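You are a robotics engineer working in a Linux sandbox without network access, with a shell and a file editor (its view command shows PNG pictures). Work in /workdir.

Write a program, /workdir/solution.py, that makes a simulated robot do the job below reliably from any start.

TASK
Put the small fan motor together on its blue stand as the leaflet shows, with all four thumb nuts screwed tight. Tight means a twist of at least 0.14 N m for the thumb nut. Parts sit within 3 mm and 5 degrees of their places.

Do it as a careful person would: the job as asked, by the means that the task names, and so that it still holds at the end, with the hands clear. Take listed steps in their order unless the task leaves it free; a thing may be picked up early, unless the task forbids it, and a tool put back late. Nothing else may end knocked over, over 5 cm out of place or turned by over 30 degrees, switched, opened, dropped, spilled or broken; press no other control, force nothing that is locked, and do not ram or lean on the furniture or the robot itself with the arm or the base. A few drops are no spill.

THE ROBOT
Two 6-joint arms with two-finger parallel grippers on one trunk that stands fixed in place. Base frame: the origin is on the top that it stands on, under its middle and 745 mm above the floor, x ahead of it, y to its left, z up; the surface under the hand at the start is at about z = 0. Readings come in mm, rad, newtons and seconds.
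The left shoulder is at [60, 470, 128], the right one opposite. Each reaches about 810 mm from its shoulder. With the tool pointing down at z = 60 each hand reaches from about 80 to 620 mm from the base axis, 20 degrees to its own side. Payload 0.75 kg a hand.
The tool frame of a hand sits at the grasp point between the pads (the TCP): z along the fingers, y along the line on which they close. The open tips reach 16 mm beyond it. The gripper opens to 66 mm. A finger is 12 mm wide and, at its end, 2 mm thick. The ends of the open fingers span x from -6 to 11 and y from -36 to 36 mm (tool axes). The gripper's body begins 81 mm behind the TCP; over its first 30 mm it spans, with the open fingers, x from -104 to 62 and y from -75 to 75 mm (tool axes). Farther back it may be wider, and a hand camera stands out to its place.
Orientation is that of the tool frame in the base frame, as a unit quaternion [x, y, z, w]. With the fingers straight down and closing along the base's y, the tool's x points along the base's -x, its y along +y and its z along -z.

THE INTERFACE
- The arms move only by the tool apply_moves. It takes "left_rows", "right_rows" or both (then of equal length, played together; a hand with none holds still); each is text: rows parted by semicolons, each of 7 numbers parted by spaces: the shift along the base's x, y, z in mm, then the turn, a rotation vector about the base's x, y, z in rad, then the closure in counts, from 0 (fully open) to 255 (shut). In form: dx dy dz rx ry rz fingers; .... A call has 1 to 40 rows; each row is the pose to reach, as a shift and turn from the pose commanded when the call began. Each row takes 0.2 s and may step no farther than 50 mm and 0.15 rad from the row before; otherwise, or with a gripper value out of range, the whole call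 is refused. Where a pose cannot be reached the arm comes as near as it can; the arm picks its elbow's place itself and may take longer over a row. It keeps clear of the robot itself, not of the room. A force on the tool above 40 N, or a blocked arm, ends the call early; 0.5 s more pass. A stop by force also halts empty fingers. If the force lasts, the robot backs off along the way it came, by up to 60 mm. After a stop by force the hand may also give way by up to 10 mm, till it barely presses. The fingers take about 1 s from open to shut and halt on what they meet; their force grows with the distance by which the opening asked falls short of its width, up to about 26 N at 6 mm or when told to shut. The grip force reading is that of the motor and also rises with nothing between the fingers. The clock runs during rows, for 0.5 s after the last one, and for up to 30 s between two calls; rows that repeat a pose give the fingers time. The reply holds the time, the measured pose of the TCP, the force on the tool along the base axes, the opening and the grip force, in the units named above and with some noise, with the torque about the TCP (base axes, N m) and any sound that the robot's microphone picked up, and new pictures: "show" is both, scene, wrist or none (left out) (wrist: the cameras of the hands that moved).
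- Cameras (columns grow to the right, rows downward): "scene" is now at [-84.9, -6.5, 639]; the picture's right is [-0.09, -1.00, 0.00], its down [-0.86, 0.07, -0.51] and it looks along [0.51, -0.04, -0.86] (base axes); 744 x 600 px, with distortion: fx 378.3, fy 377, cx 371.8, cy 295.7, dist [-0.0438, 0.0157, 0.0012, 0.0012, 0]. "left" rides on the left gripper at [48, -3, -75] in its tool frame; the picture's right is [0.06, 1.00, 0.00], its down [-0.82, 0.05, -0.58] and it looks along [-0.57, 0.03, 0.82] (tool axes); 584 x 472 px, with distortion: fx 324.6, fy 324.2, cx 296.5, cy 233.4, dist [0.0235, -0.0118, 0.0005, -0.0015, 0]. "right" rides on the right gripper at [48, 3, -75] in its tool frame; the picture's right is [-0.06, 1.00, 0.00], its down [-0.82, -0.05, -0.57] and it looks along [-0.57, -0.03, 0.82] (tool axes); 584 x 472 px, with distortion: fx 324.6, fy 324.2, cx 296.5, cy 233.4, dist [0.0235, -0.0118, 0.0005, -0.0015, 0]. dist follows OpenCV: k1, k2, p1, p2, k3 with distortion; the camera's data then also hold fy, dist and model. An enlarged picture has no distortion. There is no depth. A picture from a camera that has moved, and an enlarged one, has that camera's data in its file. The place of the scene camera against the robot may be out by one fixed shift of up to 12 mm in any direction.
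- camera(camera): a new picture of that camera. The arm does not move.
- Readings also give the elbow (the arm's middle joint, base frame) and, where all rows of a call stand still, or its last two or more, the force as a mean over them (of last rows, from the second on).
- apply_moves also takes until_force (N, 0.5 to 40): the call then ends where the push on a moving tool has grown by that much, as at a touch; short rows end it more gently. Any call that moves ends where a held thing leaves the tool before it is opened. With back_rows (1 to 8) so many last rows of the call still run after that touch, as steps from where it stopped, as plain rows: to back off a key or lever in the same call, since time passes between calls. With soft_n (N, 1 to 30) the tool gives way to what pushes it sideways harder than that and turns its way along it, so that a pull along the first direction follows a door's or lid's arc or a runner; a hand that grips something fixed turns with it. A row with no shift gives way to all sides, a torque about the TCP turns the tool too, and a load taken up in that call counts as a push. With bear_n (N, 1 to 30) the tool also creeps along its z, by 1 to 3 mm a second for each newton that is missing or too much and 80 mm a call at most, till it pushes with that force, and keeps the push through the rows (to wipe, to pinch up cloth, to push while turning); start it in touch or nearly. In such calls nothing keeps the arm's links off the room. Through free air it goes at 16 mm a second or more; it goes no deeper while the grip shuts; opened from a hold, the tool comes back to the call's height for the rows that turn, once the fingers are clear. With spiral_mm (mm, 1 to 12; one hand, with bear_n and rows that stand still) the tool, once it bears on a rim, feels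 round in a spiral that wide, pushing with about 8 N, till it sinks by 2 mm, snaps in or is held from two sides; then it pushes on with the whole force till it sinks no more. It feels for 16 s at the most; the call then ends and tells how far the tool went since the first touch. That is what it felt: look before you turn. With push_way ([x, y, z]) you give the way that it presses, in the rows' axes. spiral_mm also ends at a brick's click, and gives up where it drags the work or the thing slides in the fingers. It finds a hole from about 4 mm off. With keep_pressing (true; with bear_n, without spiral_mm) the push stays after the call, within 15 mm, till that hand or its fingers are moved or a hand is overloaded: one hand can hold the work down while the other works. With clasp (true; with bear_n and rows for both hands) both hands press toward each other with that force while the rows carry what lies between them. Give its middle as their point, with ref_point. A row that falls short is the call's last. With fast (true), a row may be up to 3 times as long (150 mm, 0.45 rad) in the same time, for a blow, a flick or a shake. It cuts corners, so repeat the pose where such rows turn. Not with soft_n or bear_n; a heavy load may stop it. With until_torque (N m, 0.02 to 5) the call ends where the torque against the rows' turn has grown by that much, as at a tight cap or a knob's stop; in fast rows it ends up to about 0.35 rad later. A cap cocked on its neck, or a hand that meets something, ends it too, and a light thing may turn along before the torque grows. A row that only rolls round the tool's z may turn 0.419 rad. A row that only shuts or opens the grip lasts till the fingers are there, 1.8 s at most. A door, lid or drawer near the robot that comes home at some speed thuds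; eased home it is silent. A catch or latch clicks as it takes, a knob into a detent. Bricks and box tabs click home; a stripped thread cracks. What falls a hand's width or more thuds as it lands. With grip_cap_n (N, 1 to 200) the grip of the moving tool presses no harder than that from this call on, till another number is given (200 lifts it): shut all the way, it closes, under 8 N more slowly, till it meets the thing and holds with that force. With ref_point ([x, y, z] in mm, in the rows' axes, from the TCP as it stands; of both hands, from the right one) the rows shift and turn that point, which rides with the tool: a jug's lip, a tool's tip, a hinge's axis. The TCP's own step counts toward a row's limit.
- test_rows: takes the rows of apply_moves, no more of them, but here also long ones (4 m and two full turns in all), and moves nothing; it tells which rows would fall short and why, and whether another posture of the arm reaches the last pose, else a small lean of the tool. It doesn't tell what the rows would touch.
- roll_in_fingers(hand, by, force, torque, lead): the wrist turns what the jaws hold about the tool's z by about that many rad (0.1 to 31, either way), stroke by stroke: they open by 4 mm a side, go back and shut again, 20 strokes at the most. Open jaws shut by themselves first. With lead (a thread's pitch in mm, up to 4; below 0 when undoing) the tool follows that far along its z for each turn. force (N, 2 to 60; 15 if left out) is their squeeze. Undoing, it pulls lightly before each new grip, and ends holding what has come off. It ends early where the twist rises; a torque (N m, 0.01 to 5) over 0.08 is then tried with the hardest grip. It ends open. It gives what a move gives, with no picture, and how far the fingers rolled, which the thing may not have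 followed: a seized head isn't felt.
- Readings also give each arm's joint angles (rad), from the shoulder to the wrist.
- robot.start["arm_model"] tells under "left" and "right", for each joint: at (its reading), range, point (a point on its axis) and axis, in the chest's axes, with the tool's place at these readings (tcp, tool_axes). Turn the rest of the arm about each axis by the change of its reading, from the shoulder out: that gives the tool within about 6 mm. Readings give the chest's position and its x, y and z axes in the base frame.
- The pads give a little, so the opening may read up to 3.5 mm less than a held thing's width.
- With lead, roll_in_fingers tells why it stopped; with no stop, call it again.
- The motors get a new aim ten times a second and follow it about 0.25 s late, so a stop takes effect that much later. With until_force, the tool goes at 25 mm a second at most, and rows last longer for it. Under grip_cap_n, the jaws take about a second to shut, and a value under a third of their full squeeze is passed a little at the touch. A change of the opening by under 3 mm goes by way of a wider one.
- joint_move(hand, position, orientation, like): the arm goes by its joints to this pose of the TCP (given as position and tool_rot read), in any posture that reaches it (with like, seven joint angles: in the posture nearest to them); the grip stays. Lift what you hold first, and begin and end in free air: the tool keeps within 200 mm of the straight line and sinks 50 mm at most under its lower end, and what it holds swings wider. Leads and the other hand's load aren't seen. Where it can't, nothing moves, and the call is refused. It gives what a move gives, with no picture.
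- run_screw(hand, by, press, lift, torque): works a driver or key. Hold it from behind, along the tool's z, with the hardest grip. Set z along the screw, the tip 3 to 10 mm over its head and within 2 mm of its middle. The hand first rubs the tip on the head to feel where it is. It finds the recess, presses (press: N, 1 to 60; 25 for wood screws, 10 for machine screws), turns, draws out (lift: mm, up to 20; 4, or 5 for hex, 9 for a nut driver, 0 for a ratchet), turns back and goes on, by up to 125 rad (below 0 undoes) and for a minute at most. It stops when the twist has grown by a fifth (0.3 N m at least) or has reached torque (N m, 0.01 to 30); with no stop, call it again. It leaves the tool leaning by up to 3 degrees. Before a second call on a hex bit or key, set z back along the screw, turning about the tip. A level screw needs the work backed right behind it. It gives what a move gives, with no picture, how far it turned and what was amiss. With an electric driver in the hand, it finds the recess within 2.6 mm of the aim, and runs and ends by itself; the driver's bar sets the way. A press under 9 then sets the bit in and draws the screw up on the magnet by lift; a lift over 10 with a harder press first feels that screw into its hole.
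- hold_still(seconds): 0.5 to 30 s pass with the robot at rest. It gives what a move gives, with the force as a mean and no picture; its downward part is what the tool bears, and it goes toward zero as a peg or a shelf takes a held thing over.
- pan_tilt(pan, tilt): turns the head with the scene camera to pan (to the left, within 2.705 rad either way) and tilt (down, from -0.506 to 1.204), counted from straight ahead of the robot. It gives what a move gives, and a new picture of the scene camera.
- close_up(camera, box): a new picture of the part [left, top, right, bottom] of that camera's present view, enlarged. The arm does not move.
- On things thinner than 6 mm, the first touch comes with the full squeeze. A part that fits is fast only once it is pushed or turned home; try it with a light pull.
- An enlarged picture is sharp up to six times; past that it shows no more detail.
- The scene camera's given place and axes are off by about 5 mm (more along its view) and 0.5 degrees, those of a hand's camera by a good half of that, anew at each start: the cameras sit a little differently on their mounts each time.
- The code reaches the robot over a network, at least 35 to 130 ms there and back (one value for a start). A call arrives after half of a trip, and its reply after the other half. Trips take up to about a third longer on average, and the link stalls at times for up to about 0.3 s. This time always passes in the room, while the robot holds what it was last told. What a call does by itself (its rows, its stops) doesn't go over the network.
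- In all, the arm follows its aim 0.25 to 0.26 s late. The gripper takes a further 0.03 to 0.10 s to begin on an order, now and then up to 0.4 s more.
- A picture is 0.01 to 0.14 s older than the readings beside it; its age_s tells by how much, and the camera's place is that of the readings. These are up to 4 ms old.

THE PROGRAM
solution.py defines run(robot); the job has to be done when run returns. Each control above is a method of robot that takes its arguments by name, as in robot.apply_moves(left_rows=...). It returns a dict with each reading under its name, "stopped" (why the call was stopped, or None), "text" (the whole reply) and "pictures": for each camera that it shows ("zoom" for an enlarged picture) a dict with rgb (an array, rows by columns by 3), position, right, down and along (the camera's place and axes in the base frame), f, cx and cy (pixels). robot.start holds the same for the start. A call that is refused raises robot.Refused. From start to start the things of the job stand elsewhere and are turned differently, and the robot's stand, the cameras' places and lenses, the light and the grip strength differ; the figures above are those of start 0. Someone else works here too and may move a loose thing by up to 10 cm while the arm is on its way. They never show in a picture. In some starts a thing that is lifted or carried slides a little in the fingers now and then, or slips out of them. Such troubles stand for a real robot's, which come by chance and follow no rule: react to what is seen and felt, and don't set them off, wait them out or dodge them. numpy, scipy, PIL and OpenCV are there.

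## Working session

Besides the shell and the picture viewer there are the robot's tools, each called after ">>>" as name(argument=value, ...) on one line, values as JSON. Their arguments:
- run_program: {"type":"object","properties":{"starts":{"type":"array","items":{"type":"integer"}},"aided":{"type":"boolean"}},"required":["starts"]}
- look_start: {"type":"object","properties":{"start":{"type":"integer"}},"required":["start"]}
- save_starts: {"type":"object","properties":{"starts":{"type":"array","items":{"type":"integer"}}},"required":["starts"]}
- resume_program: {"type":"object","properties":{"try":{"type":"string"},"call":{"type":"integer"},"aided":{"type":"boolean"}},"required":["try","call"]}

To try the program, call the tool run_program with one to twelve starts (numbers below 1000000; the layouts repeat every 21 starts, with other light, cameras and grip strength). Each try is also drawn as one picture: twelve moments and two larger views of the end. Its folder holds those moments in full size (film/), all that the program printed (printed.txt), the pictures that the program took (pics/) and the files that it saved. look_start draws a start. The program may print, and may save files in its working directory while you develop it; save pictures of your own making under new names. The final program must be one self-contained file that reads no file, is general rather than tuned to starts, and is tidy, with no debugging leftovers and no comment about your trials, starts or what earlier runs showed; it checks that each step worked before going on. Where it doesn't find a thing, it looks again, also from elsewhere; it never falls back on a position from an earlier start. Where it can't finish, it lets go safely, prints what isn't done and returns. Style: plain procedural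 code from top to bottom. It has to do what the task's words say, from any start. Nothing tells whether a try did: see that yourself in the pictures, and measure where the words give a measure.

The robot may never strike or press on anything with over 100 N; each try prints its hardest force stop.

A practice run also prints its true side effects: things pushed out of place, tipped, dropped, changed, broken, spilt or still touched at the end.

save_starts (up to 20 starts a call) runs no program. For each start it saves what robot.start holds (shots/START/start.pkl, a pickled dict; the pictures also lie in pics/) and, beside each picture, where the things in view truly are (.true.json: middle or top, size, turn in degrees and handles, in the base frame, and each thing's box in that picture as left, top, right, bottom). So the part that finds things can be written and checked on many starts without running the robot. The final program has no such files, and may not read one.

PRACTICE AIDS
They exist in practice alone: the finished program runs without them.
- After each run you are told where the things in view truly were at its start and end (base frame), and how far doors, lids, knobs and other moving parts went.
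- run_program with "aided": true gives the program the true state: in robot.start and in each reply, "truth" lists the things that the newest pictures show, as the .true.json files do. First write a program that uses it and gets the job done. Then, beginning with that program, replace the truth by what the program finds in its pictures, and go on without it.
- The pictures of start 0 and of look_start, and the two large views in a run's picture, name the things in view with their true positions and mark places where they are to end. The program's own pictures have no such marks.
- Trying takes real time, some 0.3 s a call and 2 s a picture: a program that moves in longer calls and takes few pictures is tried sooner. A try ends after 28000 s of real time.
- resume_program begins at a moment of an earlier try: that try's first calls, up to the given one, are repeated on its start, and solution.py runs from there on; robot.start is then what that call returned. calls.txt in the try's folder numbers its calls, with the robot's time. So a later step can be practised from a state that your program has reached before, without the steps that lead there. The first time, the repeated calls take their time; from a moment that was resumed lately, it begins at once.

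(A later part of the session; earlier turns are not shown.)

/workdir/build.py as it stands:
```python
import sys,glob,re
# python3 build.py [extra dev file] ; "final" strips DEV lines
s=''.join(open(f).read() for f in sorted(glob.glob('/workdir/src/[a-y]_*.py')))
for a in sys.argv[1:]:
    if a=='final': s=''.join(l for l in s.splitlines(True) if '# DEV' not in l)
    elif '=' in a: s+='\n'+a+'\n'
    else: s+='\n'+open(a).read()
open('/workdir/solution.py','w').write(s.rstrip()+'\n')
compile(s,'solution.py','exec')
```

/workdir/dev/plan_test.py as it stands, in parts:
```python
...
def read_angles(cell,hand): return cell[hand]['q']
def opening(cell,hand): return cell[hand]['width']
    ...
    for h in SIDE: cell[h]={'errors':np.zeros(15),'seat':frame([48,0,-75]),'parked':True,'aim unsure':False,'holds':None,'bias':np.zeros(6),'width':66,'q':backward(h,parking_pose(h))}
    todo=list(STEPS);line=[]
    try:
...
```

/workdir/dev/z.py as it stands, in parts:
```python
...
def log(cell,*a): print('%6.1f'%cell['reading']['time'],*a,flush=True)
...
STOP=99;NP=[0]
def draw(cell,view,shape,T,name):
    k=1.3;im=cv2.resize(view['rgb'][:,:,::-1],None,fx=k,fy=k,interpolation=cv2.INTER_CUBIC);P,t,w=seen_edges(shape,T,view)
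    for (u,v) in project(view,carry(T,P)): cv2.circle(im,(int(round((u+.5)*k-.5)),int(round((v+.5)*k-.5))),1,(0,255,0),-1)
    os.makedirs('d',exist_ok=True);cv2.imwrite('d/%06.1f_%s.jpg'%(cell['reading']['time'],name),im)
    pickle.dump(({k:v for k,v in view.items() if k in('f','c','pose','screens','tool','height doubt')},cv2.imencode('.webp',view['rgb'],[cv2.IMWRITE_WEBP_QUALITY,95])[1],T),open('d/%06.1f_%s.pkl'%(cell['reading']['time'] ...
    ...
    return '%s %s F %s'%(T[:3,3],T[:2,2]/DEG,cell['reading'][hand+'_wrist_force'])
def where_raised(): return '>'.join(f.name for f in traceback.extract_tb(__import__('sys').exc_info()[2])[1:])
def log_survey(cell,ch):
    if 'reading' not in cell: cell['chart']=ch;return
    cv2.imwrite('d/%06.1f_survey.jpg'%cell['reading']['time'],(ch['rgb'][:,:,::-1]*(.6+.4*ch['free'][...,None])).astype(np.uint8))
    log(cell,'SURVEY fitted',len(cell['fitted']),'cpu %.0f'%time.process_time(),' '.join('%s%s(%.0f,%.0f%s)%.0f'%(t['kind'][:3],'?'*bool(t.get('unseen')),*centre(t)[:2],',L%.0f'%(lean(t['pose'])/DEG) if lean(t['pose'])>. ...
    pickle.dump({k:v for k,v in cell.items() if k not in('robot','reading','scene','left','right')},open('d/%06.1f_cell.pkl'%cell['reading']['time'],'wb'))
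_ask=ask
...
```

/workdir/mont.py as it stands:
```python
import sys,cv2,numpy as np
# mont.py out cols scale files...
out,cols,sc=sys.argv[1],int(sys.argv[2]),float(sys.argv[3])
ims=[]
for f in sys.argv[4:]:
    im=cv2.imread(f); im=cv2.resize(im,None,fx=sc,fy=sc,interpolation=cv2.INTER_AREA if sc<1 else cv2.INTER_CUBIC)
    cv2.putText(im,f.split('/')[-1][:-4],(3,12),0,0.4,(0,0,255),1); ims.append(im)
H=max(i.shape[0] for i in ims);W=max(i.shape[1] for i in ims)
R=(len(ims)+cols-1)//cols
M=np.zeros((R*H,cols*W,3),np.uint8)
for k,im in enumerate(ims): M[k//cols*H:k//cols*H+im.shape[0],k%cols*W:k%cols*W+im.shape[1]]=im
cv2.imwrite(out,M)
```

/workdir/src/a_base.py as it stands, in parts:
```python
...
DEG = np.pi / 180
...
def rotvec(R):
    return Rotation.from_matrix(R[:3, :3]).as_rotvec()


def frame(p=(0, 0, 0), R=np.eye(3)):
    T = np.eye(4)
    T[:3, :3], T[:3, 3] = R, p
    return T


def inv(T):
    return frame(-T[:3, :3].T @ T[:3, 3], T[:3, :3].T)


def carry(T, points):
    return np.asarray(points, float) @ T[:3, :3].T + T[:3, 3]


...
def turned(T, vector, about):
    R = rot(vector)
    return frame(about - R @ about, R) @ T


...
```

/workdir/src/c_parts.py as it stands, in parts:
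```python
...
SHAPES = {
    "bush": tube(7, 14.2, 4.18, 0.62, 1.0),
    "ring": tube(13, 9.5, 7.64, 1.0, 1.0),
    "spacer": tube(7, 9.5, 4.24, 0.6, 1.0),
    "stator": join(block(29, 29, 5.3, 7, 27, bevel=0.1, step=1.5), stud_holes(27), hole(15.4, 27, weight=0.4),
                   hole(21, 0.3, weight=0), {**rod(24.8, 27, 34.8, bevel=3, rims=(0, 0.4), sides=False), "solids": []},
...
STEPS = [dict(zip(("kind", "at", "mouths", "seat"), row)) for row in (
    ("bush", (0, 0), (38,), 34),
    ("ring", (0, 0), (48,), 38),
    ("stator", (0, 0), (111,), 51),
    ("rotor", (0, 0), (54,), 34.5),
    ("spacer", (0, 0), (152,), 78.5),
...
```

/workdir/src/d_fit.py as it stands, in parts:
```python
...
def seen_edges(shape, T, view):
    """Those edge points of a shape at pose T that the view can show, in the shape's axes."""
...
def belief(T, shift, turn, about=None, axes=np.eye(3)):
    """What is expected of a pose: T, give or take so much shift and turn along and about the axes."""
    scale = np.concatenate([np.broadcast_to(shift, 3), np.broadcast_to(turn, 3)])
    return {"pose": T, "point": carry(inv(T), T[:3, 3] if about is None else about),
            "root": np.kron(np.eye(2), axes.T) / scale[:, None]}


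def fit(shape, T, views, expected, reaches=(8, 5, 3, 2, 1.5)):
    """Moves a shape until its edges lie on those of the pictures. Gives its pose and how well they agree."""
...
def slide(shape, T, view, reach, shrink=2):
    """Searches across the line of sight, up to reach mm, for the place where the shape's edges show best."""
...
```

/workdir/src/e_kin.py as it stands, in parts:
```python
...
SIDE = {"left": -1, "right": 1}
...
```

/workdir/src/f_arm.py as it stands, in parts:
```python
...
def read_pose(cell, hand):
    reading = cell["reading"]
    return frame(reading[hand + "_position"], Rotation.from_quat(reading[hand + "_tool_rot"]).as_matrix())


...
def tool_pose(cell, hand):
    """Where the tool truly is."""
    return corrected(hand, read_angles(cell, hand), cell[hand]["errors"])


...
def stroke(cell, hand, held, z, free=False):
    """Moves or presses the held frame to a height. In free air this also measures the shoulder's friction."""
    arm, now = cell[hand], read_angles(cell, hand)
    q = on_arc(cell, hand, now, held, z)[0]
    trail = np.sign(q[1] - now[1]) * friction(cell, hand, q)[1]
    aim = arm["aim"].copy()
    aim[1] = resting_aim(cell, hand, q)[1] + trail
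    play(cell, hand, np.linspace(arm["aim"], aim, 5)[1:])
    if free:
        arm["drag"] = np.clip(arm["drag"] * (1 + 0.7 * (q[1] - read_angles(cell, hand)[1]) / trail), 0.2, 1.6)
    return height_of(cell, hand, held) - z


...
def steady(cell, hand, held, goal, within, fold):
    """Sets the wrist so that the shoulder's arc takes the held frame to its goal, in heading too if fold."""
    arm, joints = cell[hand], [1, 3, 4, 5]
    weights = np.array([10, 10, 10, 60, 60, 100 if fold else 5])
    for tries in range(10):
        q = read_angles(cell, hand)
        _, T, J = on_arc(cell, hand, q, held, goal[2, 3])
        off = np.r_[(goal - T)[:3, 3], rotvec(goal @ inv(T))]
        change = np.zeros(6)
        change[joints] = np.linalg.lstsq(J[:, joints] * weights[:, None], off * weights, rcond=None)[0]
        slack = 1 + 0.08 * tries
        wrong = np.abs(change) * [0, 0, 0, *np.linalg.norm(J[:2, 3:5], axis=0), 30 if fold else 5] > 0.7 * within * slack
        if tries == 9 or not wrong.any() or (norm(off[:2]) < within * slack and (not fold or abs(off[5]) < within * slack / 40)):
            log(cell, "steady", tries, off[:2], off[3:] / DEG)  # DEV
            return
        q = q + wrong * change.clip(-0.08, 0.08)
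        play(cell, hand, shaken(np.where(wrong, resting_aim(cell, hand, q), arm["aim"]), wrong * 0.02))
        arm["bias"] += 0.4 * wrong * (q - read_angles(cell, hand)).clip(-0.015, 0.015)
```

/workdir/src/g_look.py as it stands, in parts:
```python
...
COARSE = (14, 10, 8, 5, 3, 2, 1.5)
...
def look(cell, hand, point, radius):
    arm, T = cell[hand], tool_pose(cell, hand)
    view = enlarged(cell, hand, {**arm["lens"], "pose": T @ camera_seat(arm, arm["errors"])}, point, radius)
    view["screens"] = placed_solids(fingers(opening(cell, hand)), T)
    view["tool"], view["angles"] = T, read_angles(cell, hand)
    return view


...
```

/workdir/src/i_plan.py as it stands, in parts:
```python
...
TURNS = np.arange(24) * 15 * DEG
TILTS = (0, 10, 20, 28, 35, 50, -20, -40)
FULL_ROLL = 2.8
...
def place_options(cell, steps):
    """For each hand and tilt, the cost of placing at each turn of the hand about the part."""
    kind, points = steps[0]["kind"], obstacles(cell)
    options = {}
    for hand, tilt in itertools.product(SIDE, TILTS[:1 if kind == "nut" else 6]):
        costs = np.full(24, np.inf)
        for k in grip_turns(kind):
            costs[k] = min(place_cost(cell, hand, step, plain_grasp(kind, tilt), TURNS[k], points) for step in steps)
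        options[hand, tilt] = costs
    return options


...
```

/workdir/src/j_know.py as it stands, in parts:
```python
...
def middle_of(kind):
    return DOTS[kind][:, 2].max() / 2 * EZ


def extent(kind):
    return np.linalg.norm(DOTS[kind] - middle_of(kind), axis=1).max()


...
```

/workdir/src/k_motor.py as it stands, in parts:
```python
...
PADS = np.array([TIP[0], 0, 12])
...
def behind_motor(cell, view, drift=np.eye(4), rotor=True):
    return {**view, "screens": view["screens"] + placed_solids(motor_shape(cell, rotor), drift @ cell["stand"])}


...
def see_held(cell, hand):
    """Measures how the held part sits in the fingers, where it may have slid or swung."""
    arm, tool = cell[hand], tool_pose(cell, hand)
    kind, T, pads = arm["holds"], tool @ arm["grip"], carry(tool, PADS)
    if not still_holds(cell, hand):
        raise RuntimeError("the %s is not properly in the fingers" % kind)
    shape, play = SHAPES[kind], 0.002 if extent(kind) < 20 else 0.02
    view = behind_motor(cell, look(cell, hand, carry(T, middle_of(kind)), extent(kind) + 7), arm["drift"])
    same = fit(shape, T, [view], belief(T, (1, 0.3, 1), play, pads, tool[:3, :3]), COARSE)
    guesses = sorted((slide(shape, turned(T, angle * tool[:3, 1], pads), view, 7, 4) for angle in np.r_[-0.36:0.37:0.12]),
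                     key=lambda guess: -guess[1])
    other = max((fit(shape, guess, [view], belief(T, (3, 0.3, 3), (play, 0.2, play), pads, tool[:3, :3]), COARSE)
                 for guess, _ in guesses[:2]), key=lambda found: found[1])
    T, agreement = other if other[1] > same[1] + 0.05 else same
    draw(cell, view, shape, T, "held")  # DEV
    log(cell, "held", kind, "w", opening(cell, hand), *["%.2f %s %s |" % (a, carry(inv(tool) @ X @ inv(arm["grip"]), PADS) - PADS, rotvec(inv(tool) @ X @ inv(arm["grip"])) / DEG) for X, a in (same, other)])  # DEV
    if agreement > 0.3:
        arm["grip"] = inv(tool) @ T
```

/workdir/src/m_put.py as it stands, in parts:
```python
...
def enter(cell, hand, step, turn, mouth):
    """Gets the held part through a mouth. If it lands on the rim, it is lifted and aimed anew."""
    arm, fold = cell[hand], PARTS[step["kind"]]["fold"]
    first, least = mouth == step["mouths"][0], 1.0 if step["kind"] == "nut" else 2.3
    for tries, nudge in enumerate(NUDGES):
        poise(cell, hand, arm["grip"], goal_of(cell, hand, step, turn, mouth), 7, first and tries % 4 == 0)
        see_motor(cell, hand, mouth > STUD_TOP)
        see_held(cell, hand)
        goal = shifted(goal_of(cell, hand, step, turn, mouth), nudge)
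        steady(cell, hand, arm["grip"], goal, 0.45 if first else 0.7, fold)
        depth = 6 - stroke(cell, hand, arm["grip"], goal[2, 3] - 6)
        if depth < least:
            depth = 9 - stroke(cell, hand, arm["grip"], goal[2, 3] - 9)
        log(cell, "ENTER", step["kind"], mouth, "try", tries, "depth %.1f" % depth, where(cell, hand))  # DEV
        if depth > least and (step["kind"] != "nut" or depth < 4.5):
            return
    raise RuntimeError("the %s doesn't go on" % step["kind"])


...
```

```bash
cd /workdir; grep -v travel runs/022_start0/printed.txt | cut -c1-230 | head -90; grep -c . runs/022_start0/printed.txt; grep TROUBLE runs/022_start0/printed.txt
```

```text
   5.3 STAND 0.79 [-0.1 -0.  -0. ] -0.4
   5.3 SURVEY fitted 0 cpu 6 sta(271,180)91 cov(468,-281,L10)83 bel(93,78)90 hol(429,-116)44 nut(267,95)78 nut(480,-107)71 nut(282,-231)71 nut(438,-26)66 bus(413,116)73 bus(450,64)72 spa(445,362)79 rot(169,-202)68 rin(254,272)73 r
  15.6 stand left 0.81 [ 6.9 -5.   0.2] [-1.4  1.7  2.5]
  19.2 stand left 0.82 [ 1.1 -0.2  1.7] [-0.3 -0.3  0.2]
  24.9 stand left 0.8 [-0.7  0.7 -0.8] [-0.1  0.  -0.1]
  28.7 stand left 0.79 [-0.3  0.1 -0.2] [0.1 0.  0.1]
  37.5 stand right 0.82 [10.7 -4.8 -1. ] [-0.1  0.5 -2. ]
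  41.3 stand right 0.83 [-1.7  0.7  0.3] [ 0.7 -0.   0.2]
  47.1 stand right 0.81 [-0.2  0.3 -0. ] [-0.2 -0.1  0.1]
  50.9 stand right 0.77 [0.1 0.2 0.3] [-0.1 -0.   0. ]
  56.0 STAND 0.79 [ 0. -0. -0.] -0.4
  56.0 SURVEY fitted 0 cpu 15 sta(271,179)90 cov(468,-281,L10)82 bel(93,78)90 hol(429,-116)54 nut(267,95)79 nut(480,-107)71 nut(438,-26)64 nut(282,-231)63 bus(450,64)71 bus(413,116)70 spa(445,362)79 rot(169,-202)66 rin(254,272)70 
  65.4 inspect bush 0.73 [413.  116.4  16.1] [-0.5  0.4  1.7] lean 0
  65.4 PLAN bush {'hand': 'left', 'tilt': 50, 'width': 32, 'direct': np.True_} turn 240 cost 27
  71.3 lying bush 0.86 [1.3 0.7 0.2] [ 0. -0. -0.]
  76.9 poise short -1.6 drag 0.71 bias [-0.6 -4.2  0.8 -0.9 -0.1  0.4] q [ 0.4  0.6  1.5  1.   1.3 -2. ]
  76.9 lying bush 0.83 [ 0.  -0.3 -0.7] [-0. -0. -0.]
  79.9 steady 1 [ 0. -0.] [-0.1  0.  -0. ]
  82.6 lying bush 0.79 [-0.  -0.2 -0.3] [-0. -0. -0.]
  82.6 at grasp [ 0.4 -0.7  0.2] depth -0.4
  84.2 shut 13.3 25.5
  85.8 held bush w 13.3 0.35 [-1.4 -0.1 -0.5] [ 0.  0. -0.] | 0.66 [-2.4 -0.2 -1.6] [ 0.   3.8 -0. ] |
  85.8 place left (0, 0) 345 cost 21.3
  89.9 held bush w 13.3 0.68 [ 0.   0.1 -0.1] [-0.  0.  0.] | 0.68 [ 0.2  0.  -0.3] [ 0.   0.4 -0. ] |
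  97.3 poise short -0.3 drag 0.70 bias [-0.4 -4.2 -1.3 -0.7 -1.5  0.3] q [ 0.7  0.7  1.2  1.   1.4 -1.9]
  97.3 motor 0.69 [-0.4 -0.3  0.6] [ 0.  -0.   0.1]
  97.3 held bush w 13.3 0.35 [ 0.1 -0.1  0.1] [-0. -0.  0.] | 0.55 [3.3 0.2 3. ] [-0.   6.7  0. ] |
 103.6 steady 2 [ 0.2 -0. ] [-4.2  4.4  0.3]
 105.5 ENTER bush 38 try 0 depth 4.4 [ 0.1 -0.  33.6] [-4.3 -4.3] F [-2.6, 1.9, 3.1]
 105.5 held bush w 13.3 0.00 [-0.   0.1  0.1] [-0. -0.  0.] | 0.00 [0. 0. 0.] [  0.  -20.6  -0. ] |
 105.5 LOWERED bush left -0.4 stuck 0 [ 0.1 -0.  33.6] [-4.3 -4.3] F [-2.6, 1.9, 3.1]
 118.6 STAND 0.79 [-0.  0. -0.] -0.4
 118.6 CHECK bush 0.17 [-0.   0.  -0.7] lean 0.1 lacking 1
 118.6 SURVEY fitted 0 cpu 21 sta(271,179)90 cov(468,-281,L10)82 bel(93,78)90 hol(429,-116)55 nut(267,95)79 nut(480,-107)70 nut(438,-26)70 nut(282,-231)67 bus(450,64)71 spa(445,362)79 rot(169,-202)66 rin(254,272)71 rin(50,-327,L78
 127.7 inspect bush 0.68 [450.4  64.4  16.4] [-0.2  0.4  1.4] lean 0
 127.7 PLAN bush {'hand': 'left', 'tilt': 35, 'width': 32, 'direct': np.True_} turn 285 cost 27
 130.9 lying bush 0.83 [0.3 0.7 0.2] [ 0. -0. -0.]
 136.4 poise short 0.9 drag 0.72 bias [ 0.2 -3.   2.   5.3 -4.8 -4.9] q [ 0.7  0.5  1.5  0.7  0.6 -1. ]
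 136.4 lying bush 0.89 [ 0.2 -0.5  0.8] [ 0. -0. -0.]
 136.4 steady 0 [-0.5  0. ] [0.2 0.2 0. ]
 138.1 lying bush 0.86 [-0.4  0.4 -1.2] [0. 0. 0.]
 138.1 at grasp [-0.1 -1.   0.1] depth -0.1
 139.5 shut 13.4 26.0
 141.1 held bush w 13.4 0.76 [ 0.5 -0.1  0.6] [ 0. -0. -0.] | 0.80 [-0.  -0.1  1.4] [ 0.  -0.4 -0. ] |
 141.1 place left (0, 0) 300 cost 21.5
 146.7 held bush w 13.4 0.77 [ 0.1  0.  -0.3] [ 0.  0. -0.] | 0.82 [-0.4  0.1  0.7] [-0.  -0.5  0. ] |
 154.4 poise short 6.7 drag 1.03 bias [-0.7 -3.2  0.3 -0.3 -0.3  2.5] q [ 0.8  0.7  1.2  0.7  1.3 -1.7]
 154.4 motor 0.75 [-0.7 -0.3  0.5] [ 0.1 -0.1  0. ]
 154.4 held bush w 13.3 0.56 [-0.  -0.1  0. ] [ 0.  0. -0.] | 0.55 [ 0.  -0.1 -0. ] [ 0.   0.5 -0. ] |
 180.3 steady 9 [2.1 1.9] [-1.4  2.7  1.5]
 183.3 ENTER bush 38 try 0 depth -5.2 [-2.  -3.  43.2] [-2.9 -1.1] F [-8.3, 4.6, 20.6]
 185.7 poise short -0.7 drag 1.04 bias [ -0.7  -3.2   0.3 -24.6  -9.7   2.5] q [ 0.8  0.7  1.2  0.7  1.3 -1.7]
 185.7 motor 0.75 [-0.1 -0.5  0.3] [ 0.  -0.2  0.1]
 185.7 held bush w 13.1 0.17 [-1.1 -0.1 -0.3] [ 0. -0. -0.] | 0.40 [-2.3 -0.  -3.9] [ 0.  19.2 -0. ] |
 208.8 steady 8 [ 0.6 -0.5] [-12.7  10.4  -1.1]
 211.5 ENTER bush 38 try 1 depth -14.3 [ 3.6 -2.  52.3] [ -9.6 -11.3] F [-2.4, 7.7, 26.5]
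 215.2 poise short 3.9 drag 1.19 bias [-0.7 -3.2  0.3 -7.4 -3.   2.5] q [ 0.7  0.7  1.2  1.   1.4 -1.9]
 215.2 motor 0.70 [-0.1 -0.6  0.6] [ 0.  -0.1  0. ]
 215.2 held bush w 13.1 0.38 [-1.1 -0.1 -0.4] [-0.  0.  0.] | 0.34 [-1.5 -0.1  0.3] [-0.  2.  0.] |
 240.9 steady 9 [4.3 6.4] [-3.2  8.1  2.3]
 243.7 ENTER bush 38 try 2 depth -6.0 [-2.3 -7.  44. ] [-8.7 -2.7] F [-7.4, -2.5, 28.2]
 246.7 poise short 5.3 drag 1.19 bias [ -0.7  -3.2   0.3 -46.1 -16.3   2.5] q [ 0.7  0.7  1.2  1.   1.4 -1.9]
 246.7 motor 0.73 [ 0.3 -0.6  0.4] [ 0.1 -0.1  0.1]
 246.7 held bush w 13.1 0.24 [-0.1  0.  -0. ] [-0.  0.  0.] | 0.43 [-1.1 -0.1 -2.7] [-0.  11.2  0. ] |
 273.0 steady 9 [-0.5 -0.4] [-7.6  6.7 -0.7]
 275.8 ENTER bush 38 try 3 depth -2.6 [-1.8 -2.7 40.7] [-4.7 -6.5] F [-3.9, 5.6, 22.2]
 281.6 poise short -1.7 drag 1.01 bias [-0.3 -5.4 -1.3 -1.6 -1.6  0.4] q [ 0.6  0.8  1.2  1.2  1.5 -2. ]
 281.6 motor 0.58 [ 0.5 -0.3  0.7] [ 0.  -0.1 -0.1]
 281.6 held bush w 13.1 0.00 [ 0. -0.  0.] [-0.  0.  0.] | 0.00 [-0.  0. -0.] [ 0.  0. -0.] |
 281.6 steady 0 [0.4 0.2] [-0.1 -0.3 -0. ]
 284.8 ENTER bush 38 try 4 depth -1.4 [-3.5 -4.2 39.4] [1.8 0.9] F [-4.9, 6.2, 18.0]
 287.4 poise short -0.9 drag 0.95 bias [-0.3 -5.4 -1.3 -1.6 -1.6  0.4] q [ 0.6  0.8  1.2  1.2  1.5 -2. ]
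 287.4 motor 0.58 [ 0.5 -0.6  1. ] [ 0.1 -0.1  0. ]
 287.4 held bush w 13.0 0.00 [ 0. -0.  0.] [-0.  0. -0.] | 0.00 [ 0. -0.  0.] [  0.  -20.6   0. ] |
 313.2 steady 9 [2.8 2.6] [-3.2  6.   1.3]
 315.9 ENTER bush 38 try 5 depth -1.9 [-2.5 -4.3 39.9] [-6.4 -3.1] F [-7.8, 5.0, 22.3]
 318.7 poise short 4.7 drag 0.95 bias [ -0.3  -5.4  -1.3 -44.2 -28.2   0.4] q [ 0.6  0.8  1.2  1.2  1.5 -2. ]
 318.7 motor 0.68 [ 0.7 -1.   0.7] [ 0.1 -0.1  0. ]
 318.7 held bush w 13.0 0.23 [ 1.  -0.   0.5] [ 0. -0. -0.] | 0.38 [ 2.9 -0.   2.1] [ 0.  -6.4 -0. ] |
 344.6 steady 9 [-0.3 -0.4] [ 4.  -2.5 -0.2]
 347.4 ENTER bush 38 try 6 depth -2.7 [ 0.4 -3.6 40.7] [4.3 5.1] F [-3.8, 3.0, 17.4]
 350.3 poise short -1.9 drag 0.84 bias [-0.3 -5.4 -1.3 -1.9 -3.7  0.4] q [ 0.6  0.8  1.2  1.1  1.4 -2. ]
 350.3 motor 0.69 [ 1.  -0.9  0.7] [ 0.1 -0.1  0. ]
 350.3 held bush w 13.0 0.64 [-0.  -0.1  0.1] [ 0. -0. -0.] | 0.73 [-1.4 -0.1 -0.3] [ 0.  -0.9 -0. ] |
 376.1 steady 9 [0.2 1.9] [-1.2  4.7  3. ]
 378.9 ENTER bush 38 try 7 depth -4.2 [-0.1 -0.3 42.2] [-4.9 -0.8] F [1.1, -8.0, 18.5]
 384.2 poise short 1.0 drag 0.82 bias [ -0.6  -2.6   1.5 -18.5  -1.   -2. ] q [ 0.7  0.8  1.2  1.   1.4 -2. ]
 384.2 motor 0.72 [ 0.7 -0.4  0.5] [ 0.1 -0.2  0.1]
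 384.2 held bush w 13.0 0.21 [-0.6  0.1 -0.4] [ 0.  0. -0.] | 0.55 [4.4 0.5 0.8] [ 0.   1.8 -0. ] |
 399.0 steady 5 [ 0.1 -0.4] [-0.8 -0.1  1. ]
222
 466.0 TROUBLE no bush is to be found do_step>search
 519.8 TROUBLE no bush is to be found do_step>search
 573.7 TROUBLE no bush is to be found do_step>search
 627.9 TROUBLE no bush is to be found do_step>search
 682.5 TROUBLE no bush is to be found do_step>search
 736.7 TROUBLE no bush is to be found do_step>search
```

```bash
cd /workdir && D=runs/022_start0/d; python3 mont.py view/m.jpg 3 0.68 $D/0082.6_lying.jpg $D/0085.8_held.jpg $D/0097.3_held.jpg $D/0097.3_motor.jpg $D/0105.5_held.jpg $D/0118.6_check.jpg $D/0141.1_held.jpg $D/0154.4_held.jpg $D/0154.4_motor.jpg
```

```text
(no output)
```

View /workdir/view/m.jpg

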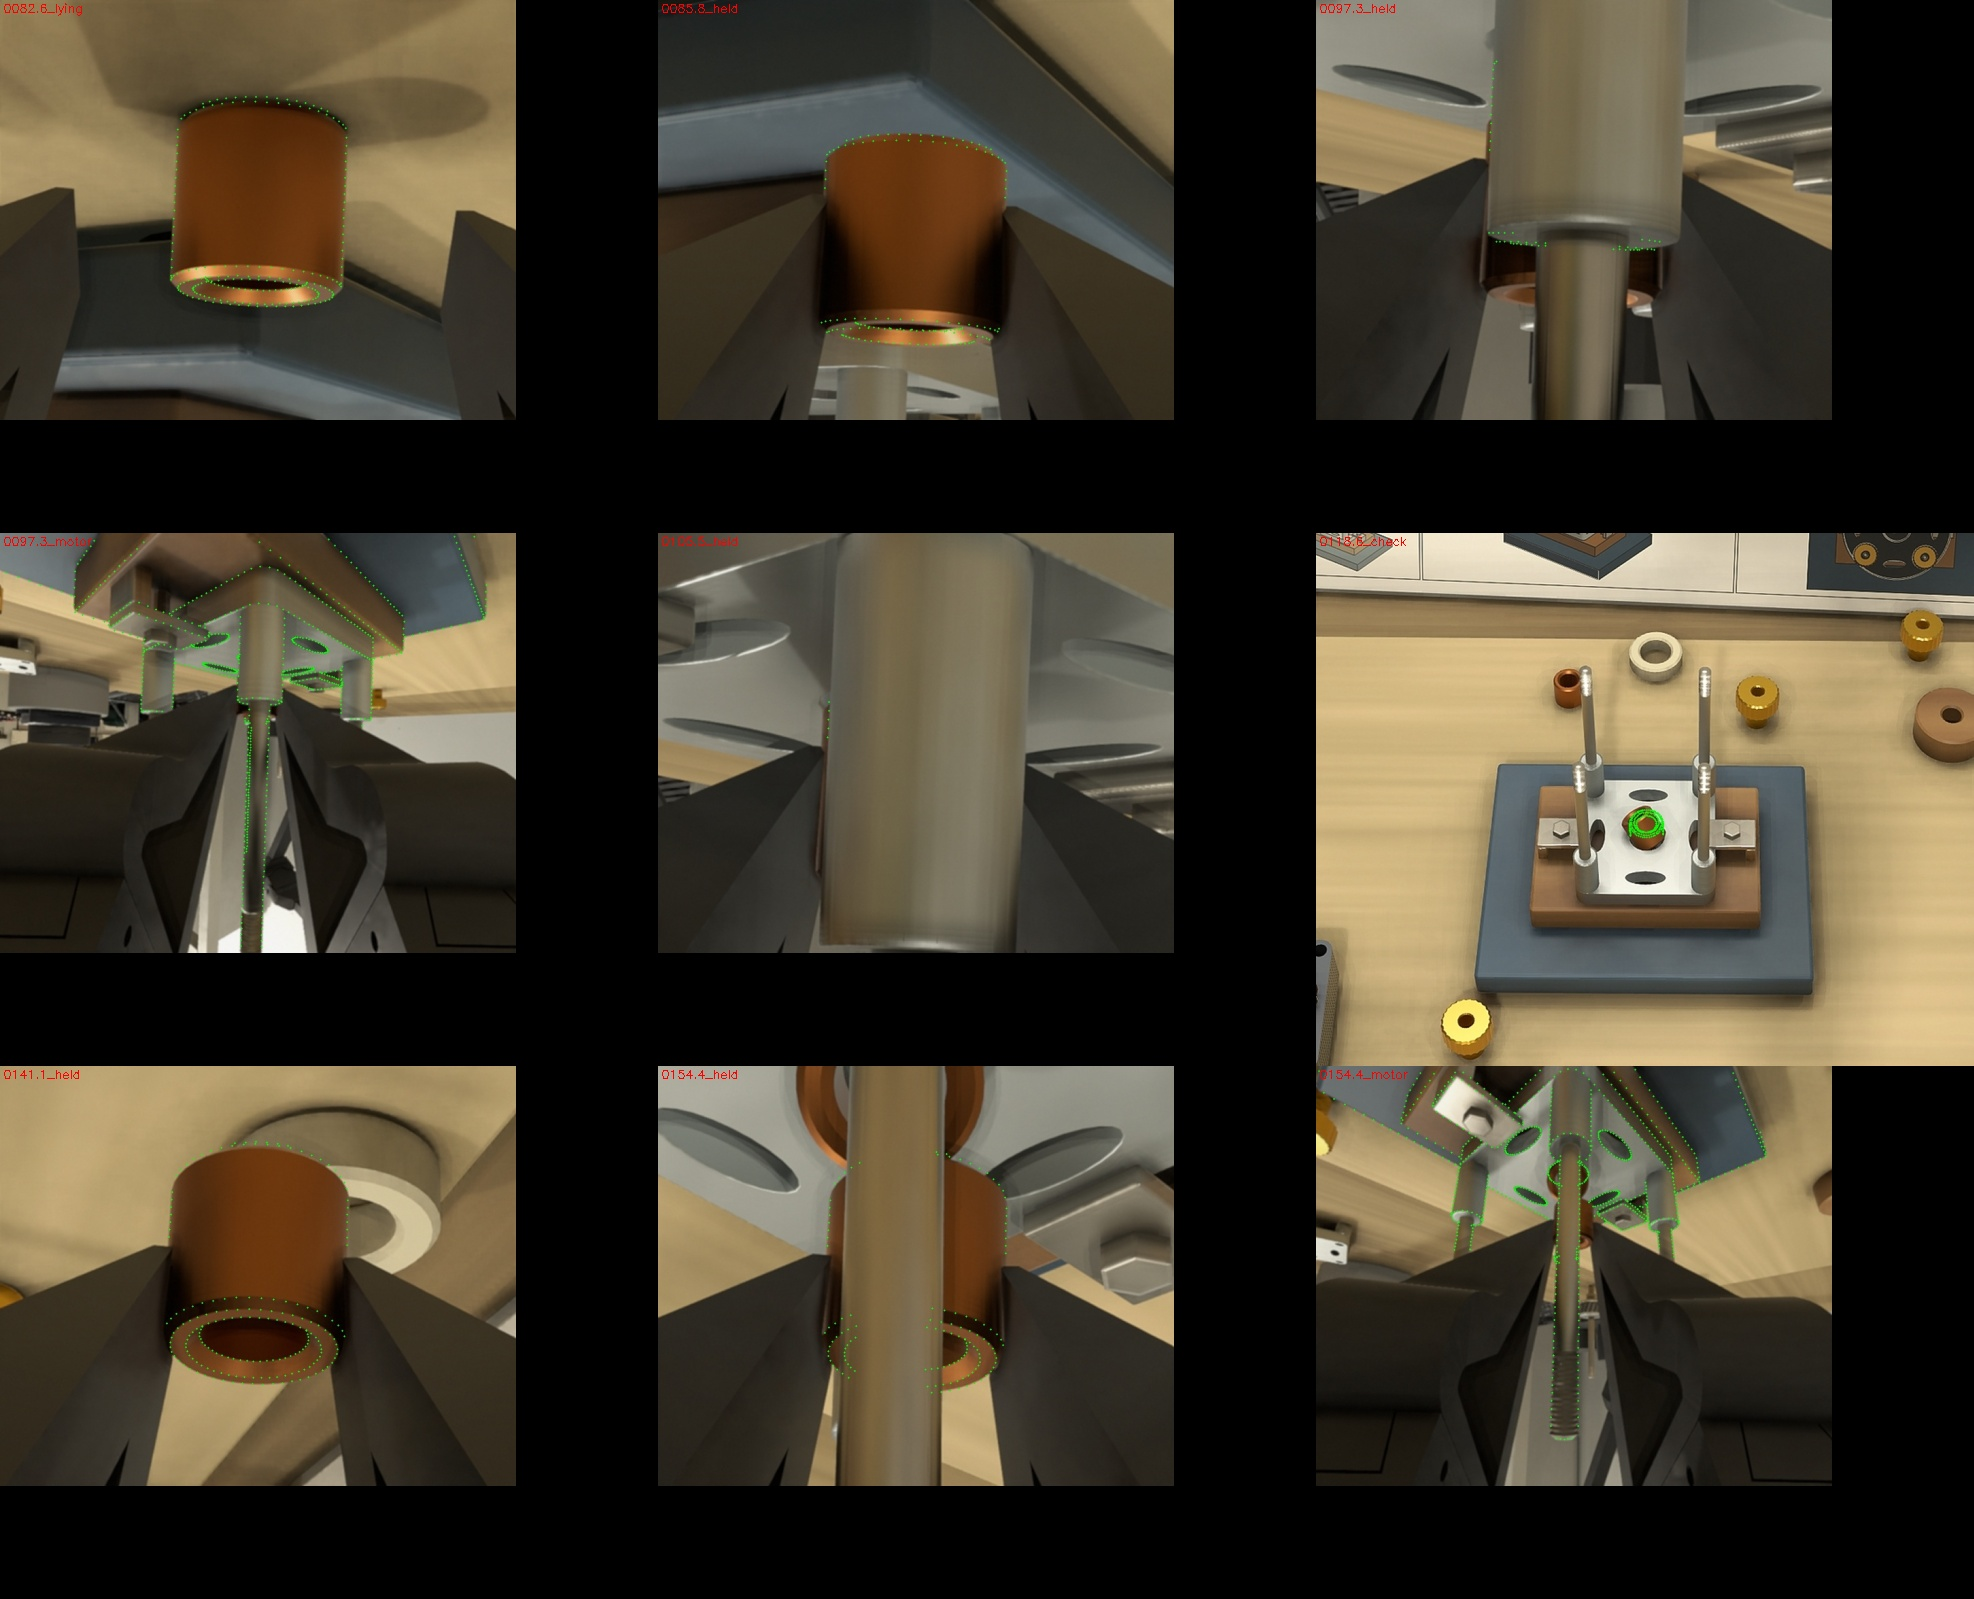

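```bash
cd /workdir && sed -n 40,46p runs/022_start0/calls.txt | cut -c1-300; ls runs/022_start0; ls runs/022_start0/pics | sed -n 70,76p; cat runs/022_start0/pics/$(ls runs/022_start0/pics | grep json | grep -v true| sed -n 40p) | head -c 900; du -sh runs/022_start0; cat mont.py
```

```text
40 56.3 s close_up
41 56.4 s close_up
42 56.5 s close_up
43 56.6 s close_up
44 56.7 s close_up
45 56.8 s close_up
46 56.9 s close_up
calls.txt
d
film
film.png
pics
printed.txt
solution.py
050_zoom.png
051_zoom.json
051_zoom.png
052_zoom.json
052_zoom.png
053_zoom.json
053_zoom.png
{"position": [-68.5, -0.1, 658.8], "right": [-0.0012, -1.0, 0.0], "down": [-0.7167, 0.0009, -0.6973], "along": [0.6973, -0.0008, -0.7167], "f": 1642.9, "cx": -102.0, "cy": -544.0, "age_s": 0.027}115M	runs/022_start0
import sys,cv2,numpy as np
# mont.py out cols scale files...
out,cols,sc=sys.argv[1],int(sys.argv[2]),float(sys.argv[3])
ims=[]
for f in sys.argv[4:]:
    im=cv2.imread(f); im=cv2.resize(im,None,fx=sc,fy=sc,interpolation=cv2.INTER_AREA if sc<1 else cv2.INTER_CUBIC)
    cv2.putText(im,f.split('/')[-1][:-4],(3,12),0,0.4,(0,0,255),1); ims.append(im)
H=max(i.shape[0] for i in ims);W=max(i.shape[1] for i in ims)
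R=(len(ims)+cols-1)//cols
M=np.zeros((R*H,cols*W,3),np.uint8)
for k,im in enumerate(ims): M[k//cols*H:k//cols*H+im.shape[0],k%cols*W:k%cols*W+im.shape[1]]=im
cv2.imwrite(out,M)
```

```bash
cd /workdir && cat > mont.py <<'EOF'
import sys,cv2,numpy as np
# mont.py out cols cellwidth files...
out,cols,W=sys.argv[1],int(sys.argv[2]),int(sys.argv[3])
ims=[]
for f in sys.argv[4:]:
    im=cv2.imread(f); im=cv2.resize(im,(W,im.shape[0]*W//im.shape[1]),interpolation=cv2.INTER_AREA)
    cv2.putText(im,f.replace('runs/','').replace('start','').replace('/d/',' ')[:-4],(3,14),0,0.5,(0,0,255),1); ims.append(im)
H=max(i.shape[0] for i in ims)
R=(len(ims)+cols-1)//cols
M=np.zeros((R*H,cols*W,3),np.uint8)
for k,im in enumerate(ims): M[k//cols*H:k//cols*H+im.shape[0],k%cols*W:k%cols*W+im.shape[1]]=im
cv2.imwrite(out,M)
EOF
python3 - <<'EOF'
s=open('src/k_motor.py').read()
i=s.index('    shape, play = SHAPES[kind]')
s=s[:i]+'''    shape, give = SHAPES[kind], 0.002 if extent(kind) < 20 else 0.02
    free = look(cell, hand, carry(T, middle_of(kind)), extent(kind) + 7)
    view = behind_motor(cell, free, arm["drift"])
    slid, *swung = (slide(shape, turned(T, 0.12 * k * tool[:3, 1], pads), view, 7, 4) for k in (0, -1, 1, -2, 2, -3, 3))
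    swung = max(swung, key=lambda guess: guess[1])
    found = []
    for guess, swinging, handicap in ((T, give, 0), (slid[0], give, 0.01), (slid[0], 0.2, 0.06), (swung[0], 0.2, 0.06)):
        U, agreement = fit(shape, guess, [view], belief(T, (1.5, 0.3, 1.5), (give, swinging, give), pads, tool[:3, :3]), COARSE[2:])
        share = len(seen_edges(shape, U, view)[0]) / (len(seen_edges(shape, U, free)[0]) + 1)
        found.append((agreement * share - handicap, U))
    merit, T = max(found, key=lambda each: each[0])
    draw(cell, view, shape, T, "held")  # DEV
    log(cell, "held", kind, "w", opening(cell, hand), "%.2f %.2f %.2f %.2f" % tuple(a for a, _ in found), carry(inv(tool) @ T @ inv(arm["grip"]), PADS) - PADS, rotvec(inv(tool) @ T @ inv(arm["grip"])) / DEG)  # DEV
    if merit > 0.3:
        arm["grip"] = inv(tool) @ T


'''
open('src/k_motor.py','w').write(s)

s=open('src/i_plan.py').read()
s=s.replace("TILTS = (0, 10, 20, 28, 35, 50, -20, -40)","TILTS = (0, 10, 20, 28, 35, 41, 50, -20, -40)").replace('TILTS[:1 if kind == "nut" else 6]','TILTS[:1 if kind == "nut" else 7]')
s=s.replace("        options[hand, tilt] = costs\n","        options[hand, tilt] = costs + 1.2 * max(0, tilt - 35)\n")
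open('src/i_plan.py','w').write(s)

s=open('src/f_arm.py').read()
s=s.replace('''        arm["bias"] += 0.4 * wrong * (q - read_angles(cell, hand)).clip(-0.015, 0.015)
''','''        arm["bias"][3:] = (arm["bias"] + 0.4 * wrong * (q - read_angles(cell, hand)))[3:].clip(-0.01, 0.01)
''')
s=s.replace('''np.linspace(arm["aim"], aim, 5)[1:])''','''[*np.linspace(arm["aim"], aim, 5)[1:], aim, aim])''')
open('src/f_arm.py','w').write(s)

s=open('src/m_put.py').read()
s=s.replace("        if depth < least:\n","        if -2 < depth < least:\n")
open('src/m_put.py','w').write(s)

s=open('src/g_look.py').read()
s=s.replace('''    view["tool"], view["angles"] = T, read_angles(cell, hand)
''','''    view["tool"], view["angles"] = T, read_angles(cell, hand)
    log(cell, "creep", (view["given"] - read_pose(cell, hand) @ frame((48, 3 * SIDE[hand], -75)))[:3, 3], (tool_pose(cell, hand) - T)[:3, 3])  # DEV
''')
open('src/g_look.py','w').write(s)
s=open('dev/plan_test.py').read()
s=s.replace("todo=list(STEPS)","todo=list(STEPS)[:int(os.environ.get('N',13))]")
open('dev/plan_test.py','w').write(s)
EOF
N=2 python3 dev/plan_test.py 0 1 4 6 7 8 12 13 14 16 18 20;  python3 build.py dev/z.py STOP=3
```

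```text
0 1.2s rows 146 bush:l(35,w32,29)>-135 | ring:l(41,w44,37)>-135 []
1 1.3s rows 142 bush:r(35,w32,26)>45 | ring:r(41,w44,38)>45 []
4 1.0s rows 109 bush:r(35,w32,25)>45 | ring:r(41,w44,39)>45 []
6 1.2s rows 215 bush:l(35,w32,29)>-135 | ring:l(41,w44,38)>-135 []
7 1.3s rows 139 bush:r(35,w32,26)>45 | ring:r(41,w44,38)>135 []
8 1.9s rows 205 bush:l(35,w32,30)>-135 | ring:l(41,w44,46)>45 []
12 1.1s rows 146 bush:l(35,w32,30)>-135 | ring:l(41,w44,38)>-135 []
13 2.0s rows 159 bush:r(35,w32,23)>45 | ring:l(41,w44,42)>-135 []
14 1.9s rows 177 bush:l(35,w32,30)>45 | ring:l(41,w44,38)>-135 []
16 1.5s rows 228 bush:r(35,w32,25)>45 | ring:l(41,w44,40)>45 []
18 1.8s rows 221 bush:r(35,w32,27)>45 | ring:l(41,w44,38)>-135 []
20 1.6s rows 181 bush:l(35,w32,30)>45 | ring:l(41,w44,38)>-135 []
```

```bash
cd /workdir && python3 - <<'EOF'
s=open('dev/z.py').read()
s=s.replace("def where_raised(): return","MAXT=4\ndef where_raised():\n    global STOP\n    NP[0]+=1\n    if NP[0]>=MAXT: STOP=0\n    return")
open('dev/z.py','w').write(s)
EOF
python3 build.py dev/z.py
```

```text
(no output)
```

>>> run_program(starts=[0,3,11], aided=true)

```text
start 0: the program ran to its end; ended at 248 s after 216 calls; force stops 0; side effects: none; picture: runs/023_start0/film.png
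truly, at the start (base frame, mm): bronze bush middle [421.0, 113.0, 16.0], turned 125.0 degrees; felt oil ring middle [482.0, 20.0, 14.0], turned -1.0 degrees; bronze bush middle [459.0, 61.0, 16.0], turned 116.0 degrees; felt oil ring middle [261.0, 268.0, 14.0], turned -3.0 degrees; copper wound stator middle [278.0, 175.0, 26.0], turned 3.0 degrees; rotor middle [178.0, -207.0, 59.0], turned 99.0 degrees; shaft spacer middle [452.0, 359.0, 5.0], turned 79.0 degrees; end bell middle [101.0, 72.0, 9.0], turned 11.0 degrees; round vented cover middle [479.0, -285.0, 19.0], turned -72.0 degrees; thumb nut middle [275.0, 90.0, 20.0], turned 87.0 degrees; thumb nut middle [489.0, -110.0, 20.0], turned 100.0 degrees; thumb nut middle [292.0, -235.0, 20.0], turned -117.0 degrees; thumb nut middle [446.0, -29.0, 20.0], turned 162.0 degrees; motor stand middle [353.0, 20.0, 68.0], turned -90.0 degrees; motor parts board middle [363.0, 20.0, 13.0], turned -90.0 degrees; motor leaflet middle [621.0, 17.0, 133.0], turned -93.0 degrees
truly, at the end (base frame, mm): bronze bush middle [421.0, 113.0, 16.0], turned 125.0 degrees; felt oil ring middle [482.0, 20.0, 14.0], turned -1.0 degrees; bronze bush middle [353.0, 20.0, 50.0], turned 140.0 degrees; felt oil ring middle [261.0, 268.0, 14.0], turned -3.0 degrees; copper wound stator middle [278.0, 175.0, 26.0], turned 3.0 degrees; rotor middle [178.0, -207.0, 59.0], turned 99.0 degrees; shaft spacer middle [452.0, 359.0, 5.0], turned 79.0 degrees; end bell middle [101.0, 72.0, 9.0], turned 11.0 degrees; round vented cover middle [479.0, -285.0, 19.0], turned -72.0 degrees; thumb nut middle [275.0, 90.0, 20.0], turned 87.0 degrees; thumb nut middle [489.0, -110.0, 20.0], turned 100.0 degrees; thumb nut middle [292.0, -235.0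, 20.0], turned -117.0 degrees; thumb nut middle [446.0, -29.0, 20.0], turned 162.0 degrees; yellow t-shirt middle [311.0, 558.0, 32.0], its own corners (two of the hem, then the upper outer ends) [[290.0, 615.0, 1.0], [337.0, 565.0, 1.0], [301.0, 452.0, 4.0], [275.0, 530.0, 1.0]], the middle of its top edge [278.0, 543.0, 59.0], 18% lying open; green shorts middle [600.0, 515.0, 31.0], its own corners (two of the hem, then the upper outer ends) [[638.0, 484.0, 1.0], [675.0, 581.0, 2.0], [484.0, 580.0, 2.0], [559.0, 461.0, 2.0]], the middle of its top edge [500.0, 428.0, 1.0], 22% lying open

start 3: the program ran to its end; ended at 554 s after 396 calls; force stops 0; side effects: none; picture: runs/023_start3/film.png
truly, at the start (base frame, mm): bronze bush middle [169.0, 96.0, 7.0], turned -70.0 degrees; felt oil ring middle [169.0, 155.0, 5.0], turned -114.0 degrees; bronze bush middle [141.0, 18.0, 7.0], turned -38.0 degrees; felt oil ring middle [441.0, -84.0, 14.0], turned 45.0 degrees; copper wound stator middle [421.0, 250.0, 26.0], turned 68.0 degrees; rotor middle [268.0, 102.0, 68.0], turned 98.0 degrees; shaft spacer middle [287.0, 355.0, 5.0], turned 65.0 degrees; end bell middle [509.0, 282.0, 14.0], turned 167.0 degrees; round vented cover middle [403.0, -210.0, 22.0], turned -179.0 degrees; thumb nut middle [261.0, -267.0, 20.0], turned -146.0 degrees; thumb nut middle [383.0, -130.0, 20.0], turned -62.0 degrees; thumb nut middle [483.0, 92.0, 20.0], turned -160.0 degrees; thumb nut middle [360.0, -81.0, 20.0], turned 46.0 degrees; motor stand middle [353.0, 20.0, 68.0], turned -90.0 degrees; motor parts board middle [363.0, 20.0, 13.0], turned -90.0 degrees; motor leaflet middle [616.0, 3.0, 133.0], turned -91.0 degrees
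truly, at the end (base frame, mm): bronze bush middle [353.0, 20.0, 50.0], turned -128.0 degrees; felt oil ring middle [353.0, 19.0, 52.0], turned 33.0 degrees; bronze bush middle [141.0, 18.0, 7.0], turned -38.0 degrees; felt oil ring middle [321.0, 231.0, 14.0], turned -45.0 degrees; copper wound stator middle [421.0, 250.0, 26.0], turned 68.0 degrees; rotor middle [268.0, 102.0, 68.0], turned 98.0 degrees; shaft spacer middle [287.0, 355.0, 5.0], turned 65.0 degrees; end bell middle [509.0, 282.0, 14.0], turned 167.0 degrees; round vented cover middle [403.0, -210.0, 22.0], turned -179.0 degrees; thumb nut middle [261.0, -267.0, 20.0], turned -146.0 degrees; thumb nut middle [383.0, -130.0, 20.0], turned -62.0 degrees; thumb nut middle [483.0, 92.0, 20.0], turned -160.0 degrees; thumb nut middle [360.0, -81.0, 20.0], turned 46.0 degrees; yellow t-shirt middle [311.0, 558.0, 32.0], its own corners (two of the hem, then the upper outer ends) [[290.0, 615.0, 1.0], [337.0, 565.0, 1.0], [301.0, 452.0, 4.0], [275.0, 530.0, 1.0]], the middle of its top edge [278.0, 543.0, 59.0], 18% lying open; green shorts middle [600.0, 515.0, 31.0], its own corners (two of the hem, then the upper outer ends) [[638.0, 484.0, 1.0], [675.0, 581.0, 2.0], [484.0, 580.0, 2.0], [559.0, 461.0, 2.0]], the middle of its top edge [500.0, 428.0, 1.0], 22% lying open

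start 11: the program ran to its end; ended at 947 s after 639 calls; force stops 0; side effects: none; picture: runs/023_start11/film.png
truly, at the start (base frame, mm): bronze bush middle [179.0, 163.0, 7.0], turned 151.0 degrees; felt oil ring middle [255.0, 190.0, 14.0], turned -166.0 degrees; bronze bush middle [233.0, 238.0, 16.0], turned 6.0 degrees; felt oil ring middle [246.0, -58.0, 14.0], turned 10.0 degrees; copper wound stator middle [419.0, 307.0, 26.0], turned -92.0 degrees; rotor middle [231.0, 49.0, 68.0], turned -4.0 degrees; shaft spacer middle [399.0, 199.0, 14.0], turned 28.0 degrees; end bell middle [242.0, 389.0, 9.0], turned -83.0 degrees; round vented cover middle [424.0, -308.0, 19.0], turned 93.0 degrees; thumb nut middle [310.0, -272.0, 20.0], turned -158.0 degrees; thumb nut middle [459.0, 91.0, 20.0], turned 153.0 degrees; thumb nut middle [285.0, -229.0, 20.0], turned -30.0 degrees; thumb nut middle [176.0, -33.0, 11.0], turned 75.0 degrees; motor stand middle [353.0, 20.0, 68.0], turned -90.0 degrees; motor parts board middle [363.0, 20.0, 13.0], turned -90.0 degrees; motor leaflet middle [631.0, -15.0, 133.0], turned -89.0 degrees
truly, at the end (base frame, mm): bronze bush middle [353.0, 19.0, 50.0], turned 144.0 degrees; felt oil ring middle [324.0, 184.0, 14.0], turned 85.0 degrees; bronze bush middle [233.0, 238.0, 16.0], turned 6.0 degrees; felt oil ring middle [354.0, 19.0, 52.0], turned -126.0 degrees; copper wound stator middle [419.0, 307.0, 26.0], turned -92.0 degrees; rotor middle [231.0, 49.0, 68.0], turned -4.0 degrees; shaft spacer middle [399.0, 199.0, 14.0], turned 28.0 degrees; end bell middle [242.0, 389.0, 9.0], turned -83.0 degrees; round vented cover middle [424.0, -308.0, 19.0], turned 93.0 degrees; thumb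 nut middle [310.0, -272.0, 20.0], turned -158.0 degrees; thumb nut middle [459.0, 91.0, 20.0], turned 153.0 degrees; thumb nut middle [285.0, -229.0, 20.0], turned -30.0 degrees; thumb nut middle [176.0, -33.0, 11.0], turned 75.0 degrees; yellow t-shirt middle [311.0, 558.0, 32.0], its own corners (two of the hem, then the upper outer ends) [[290.0, 615.0, 1.0], [337.0, 565.0, 1.0], [301.0, 452.0, 4.0], [275.0, 530.0, 1.0]], the middle of its top edge [278.0, 543.0, 59.0], 18% lying open
```

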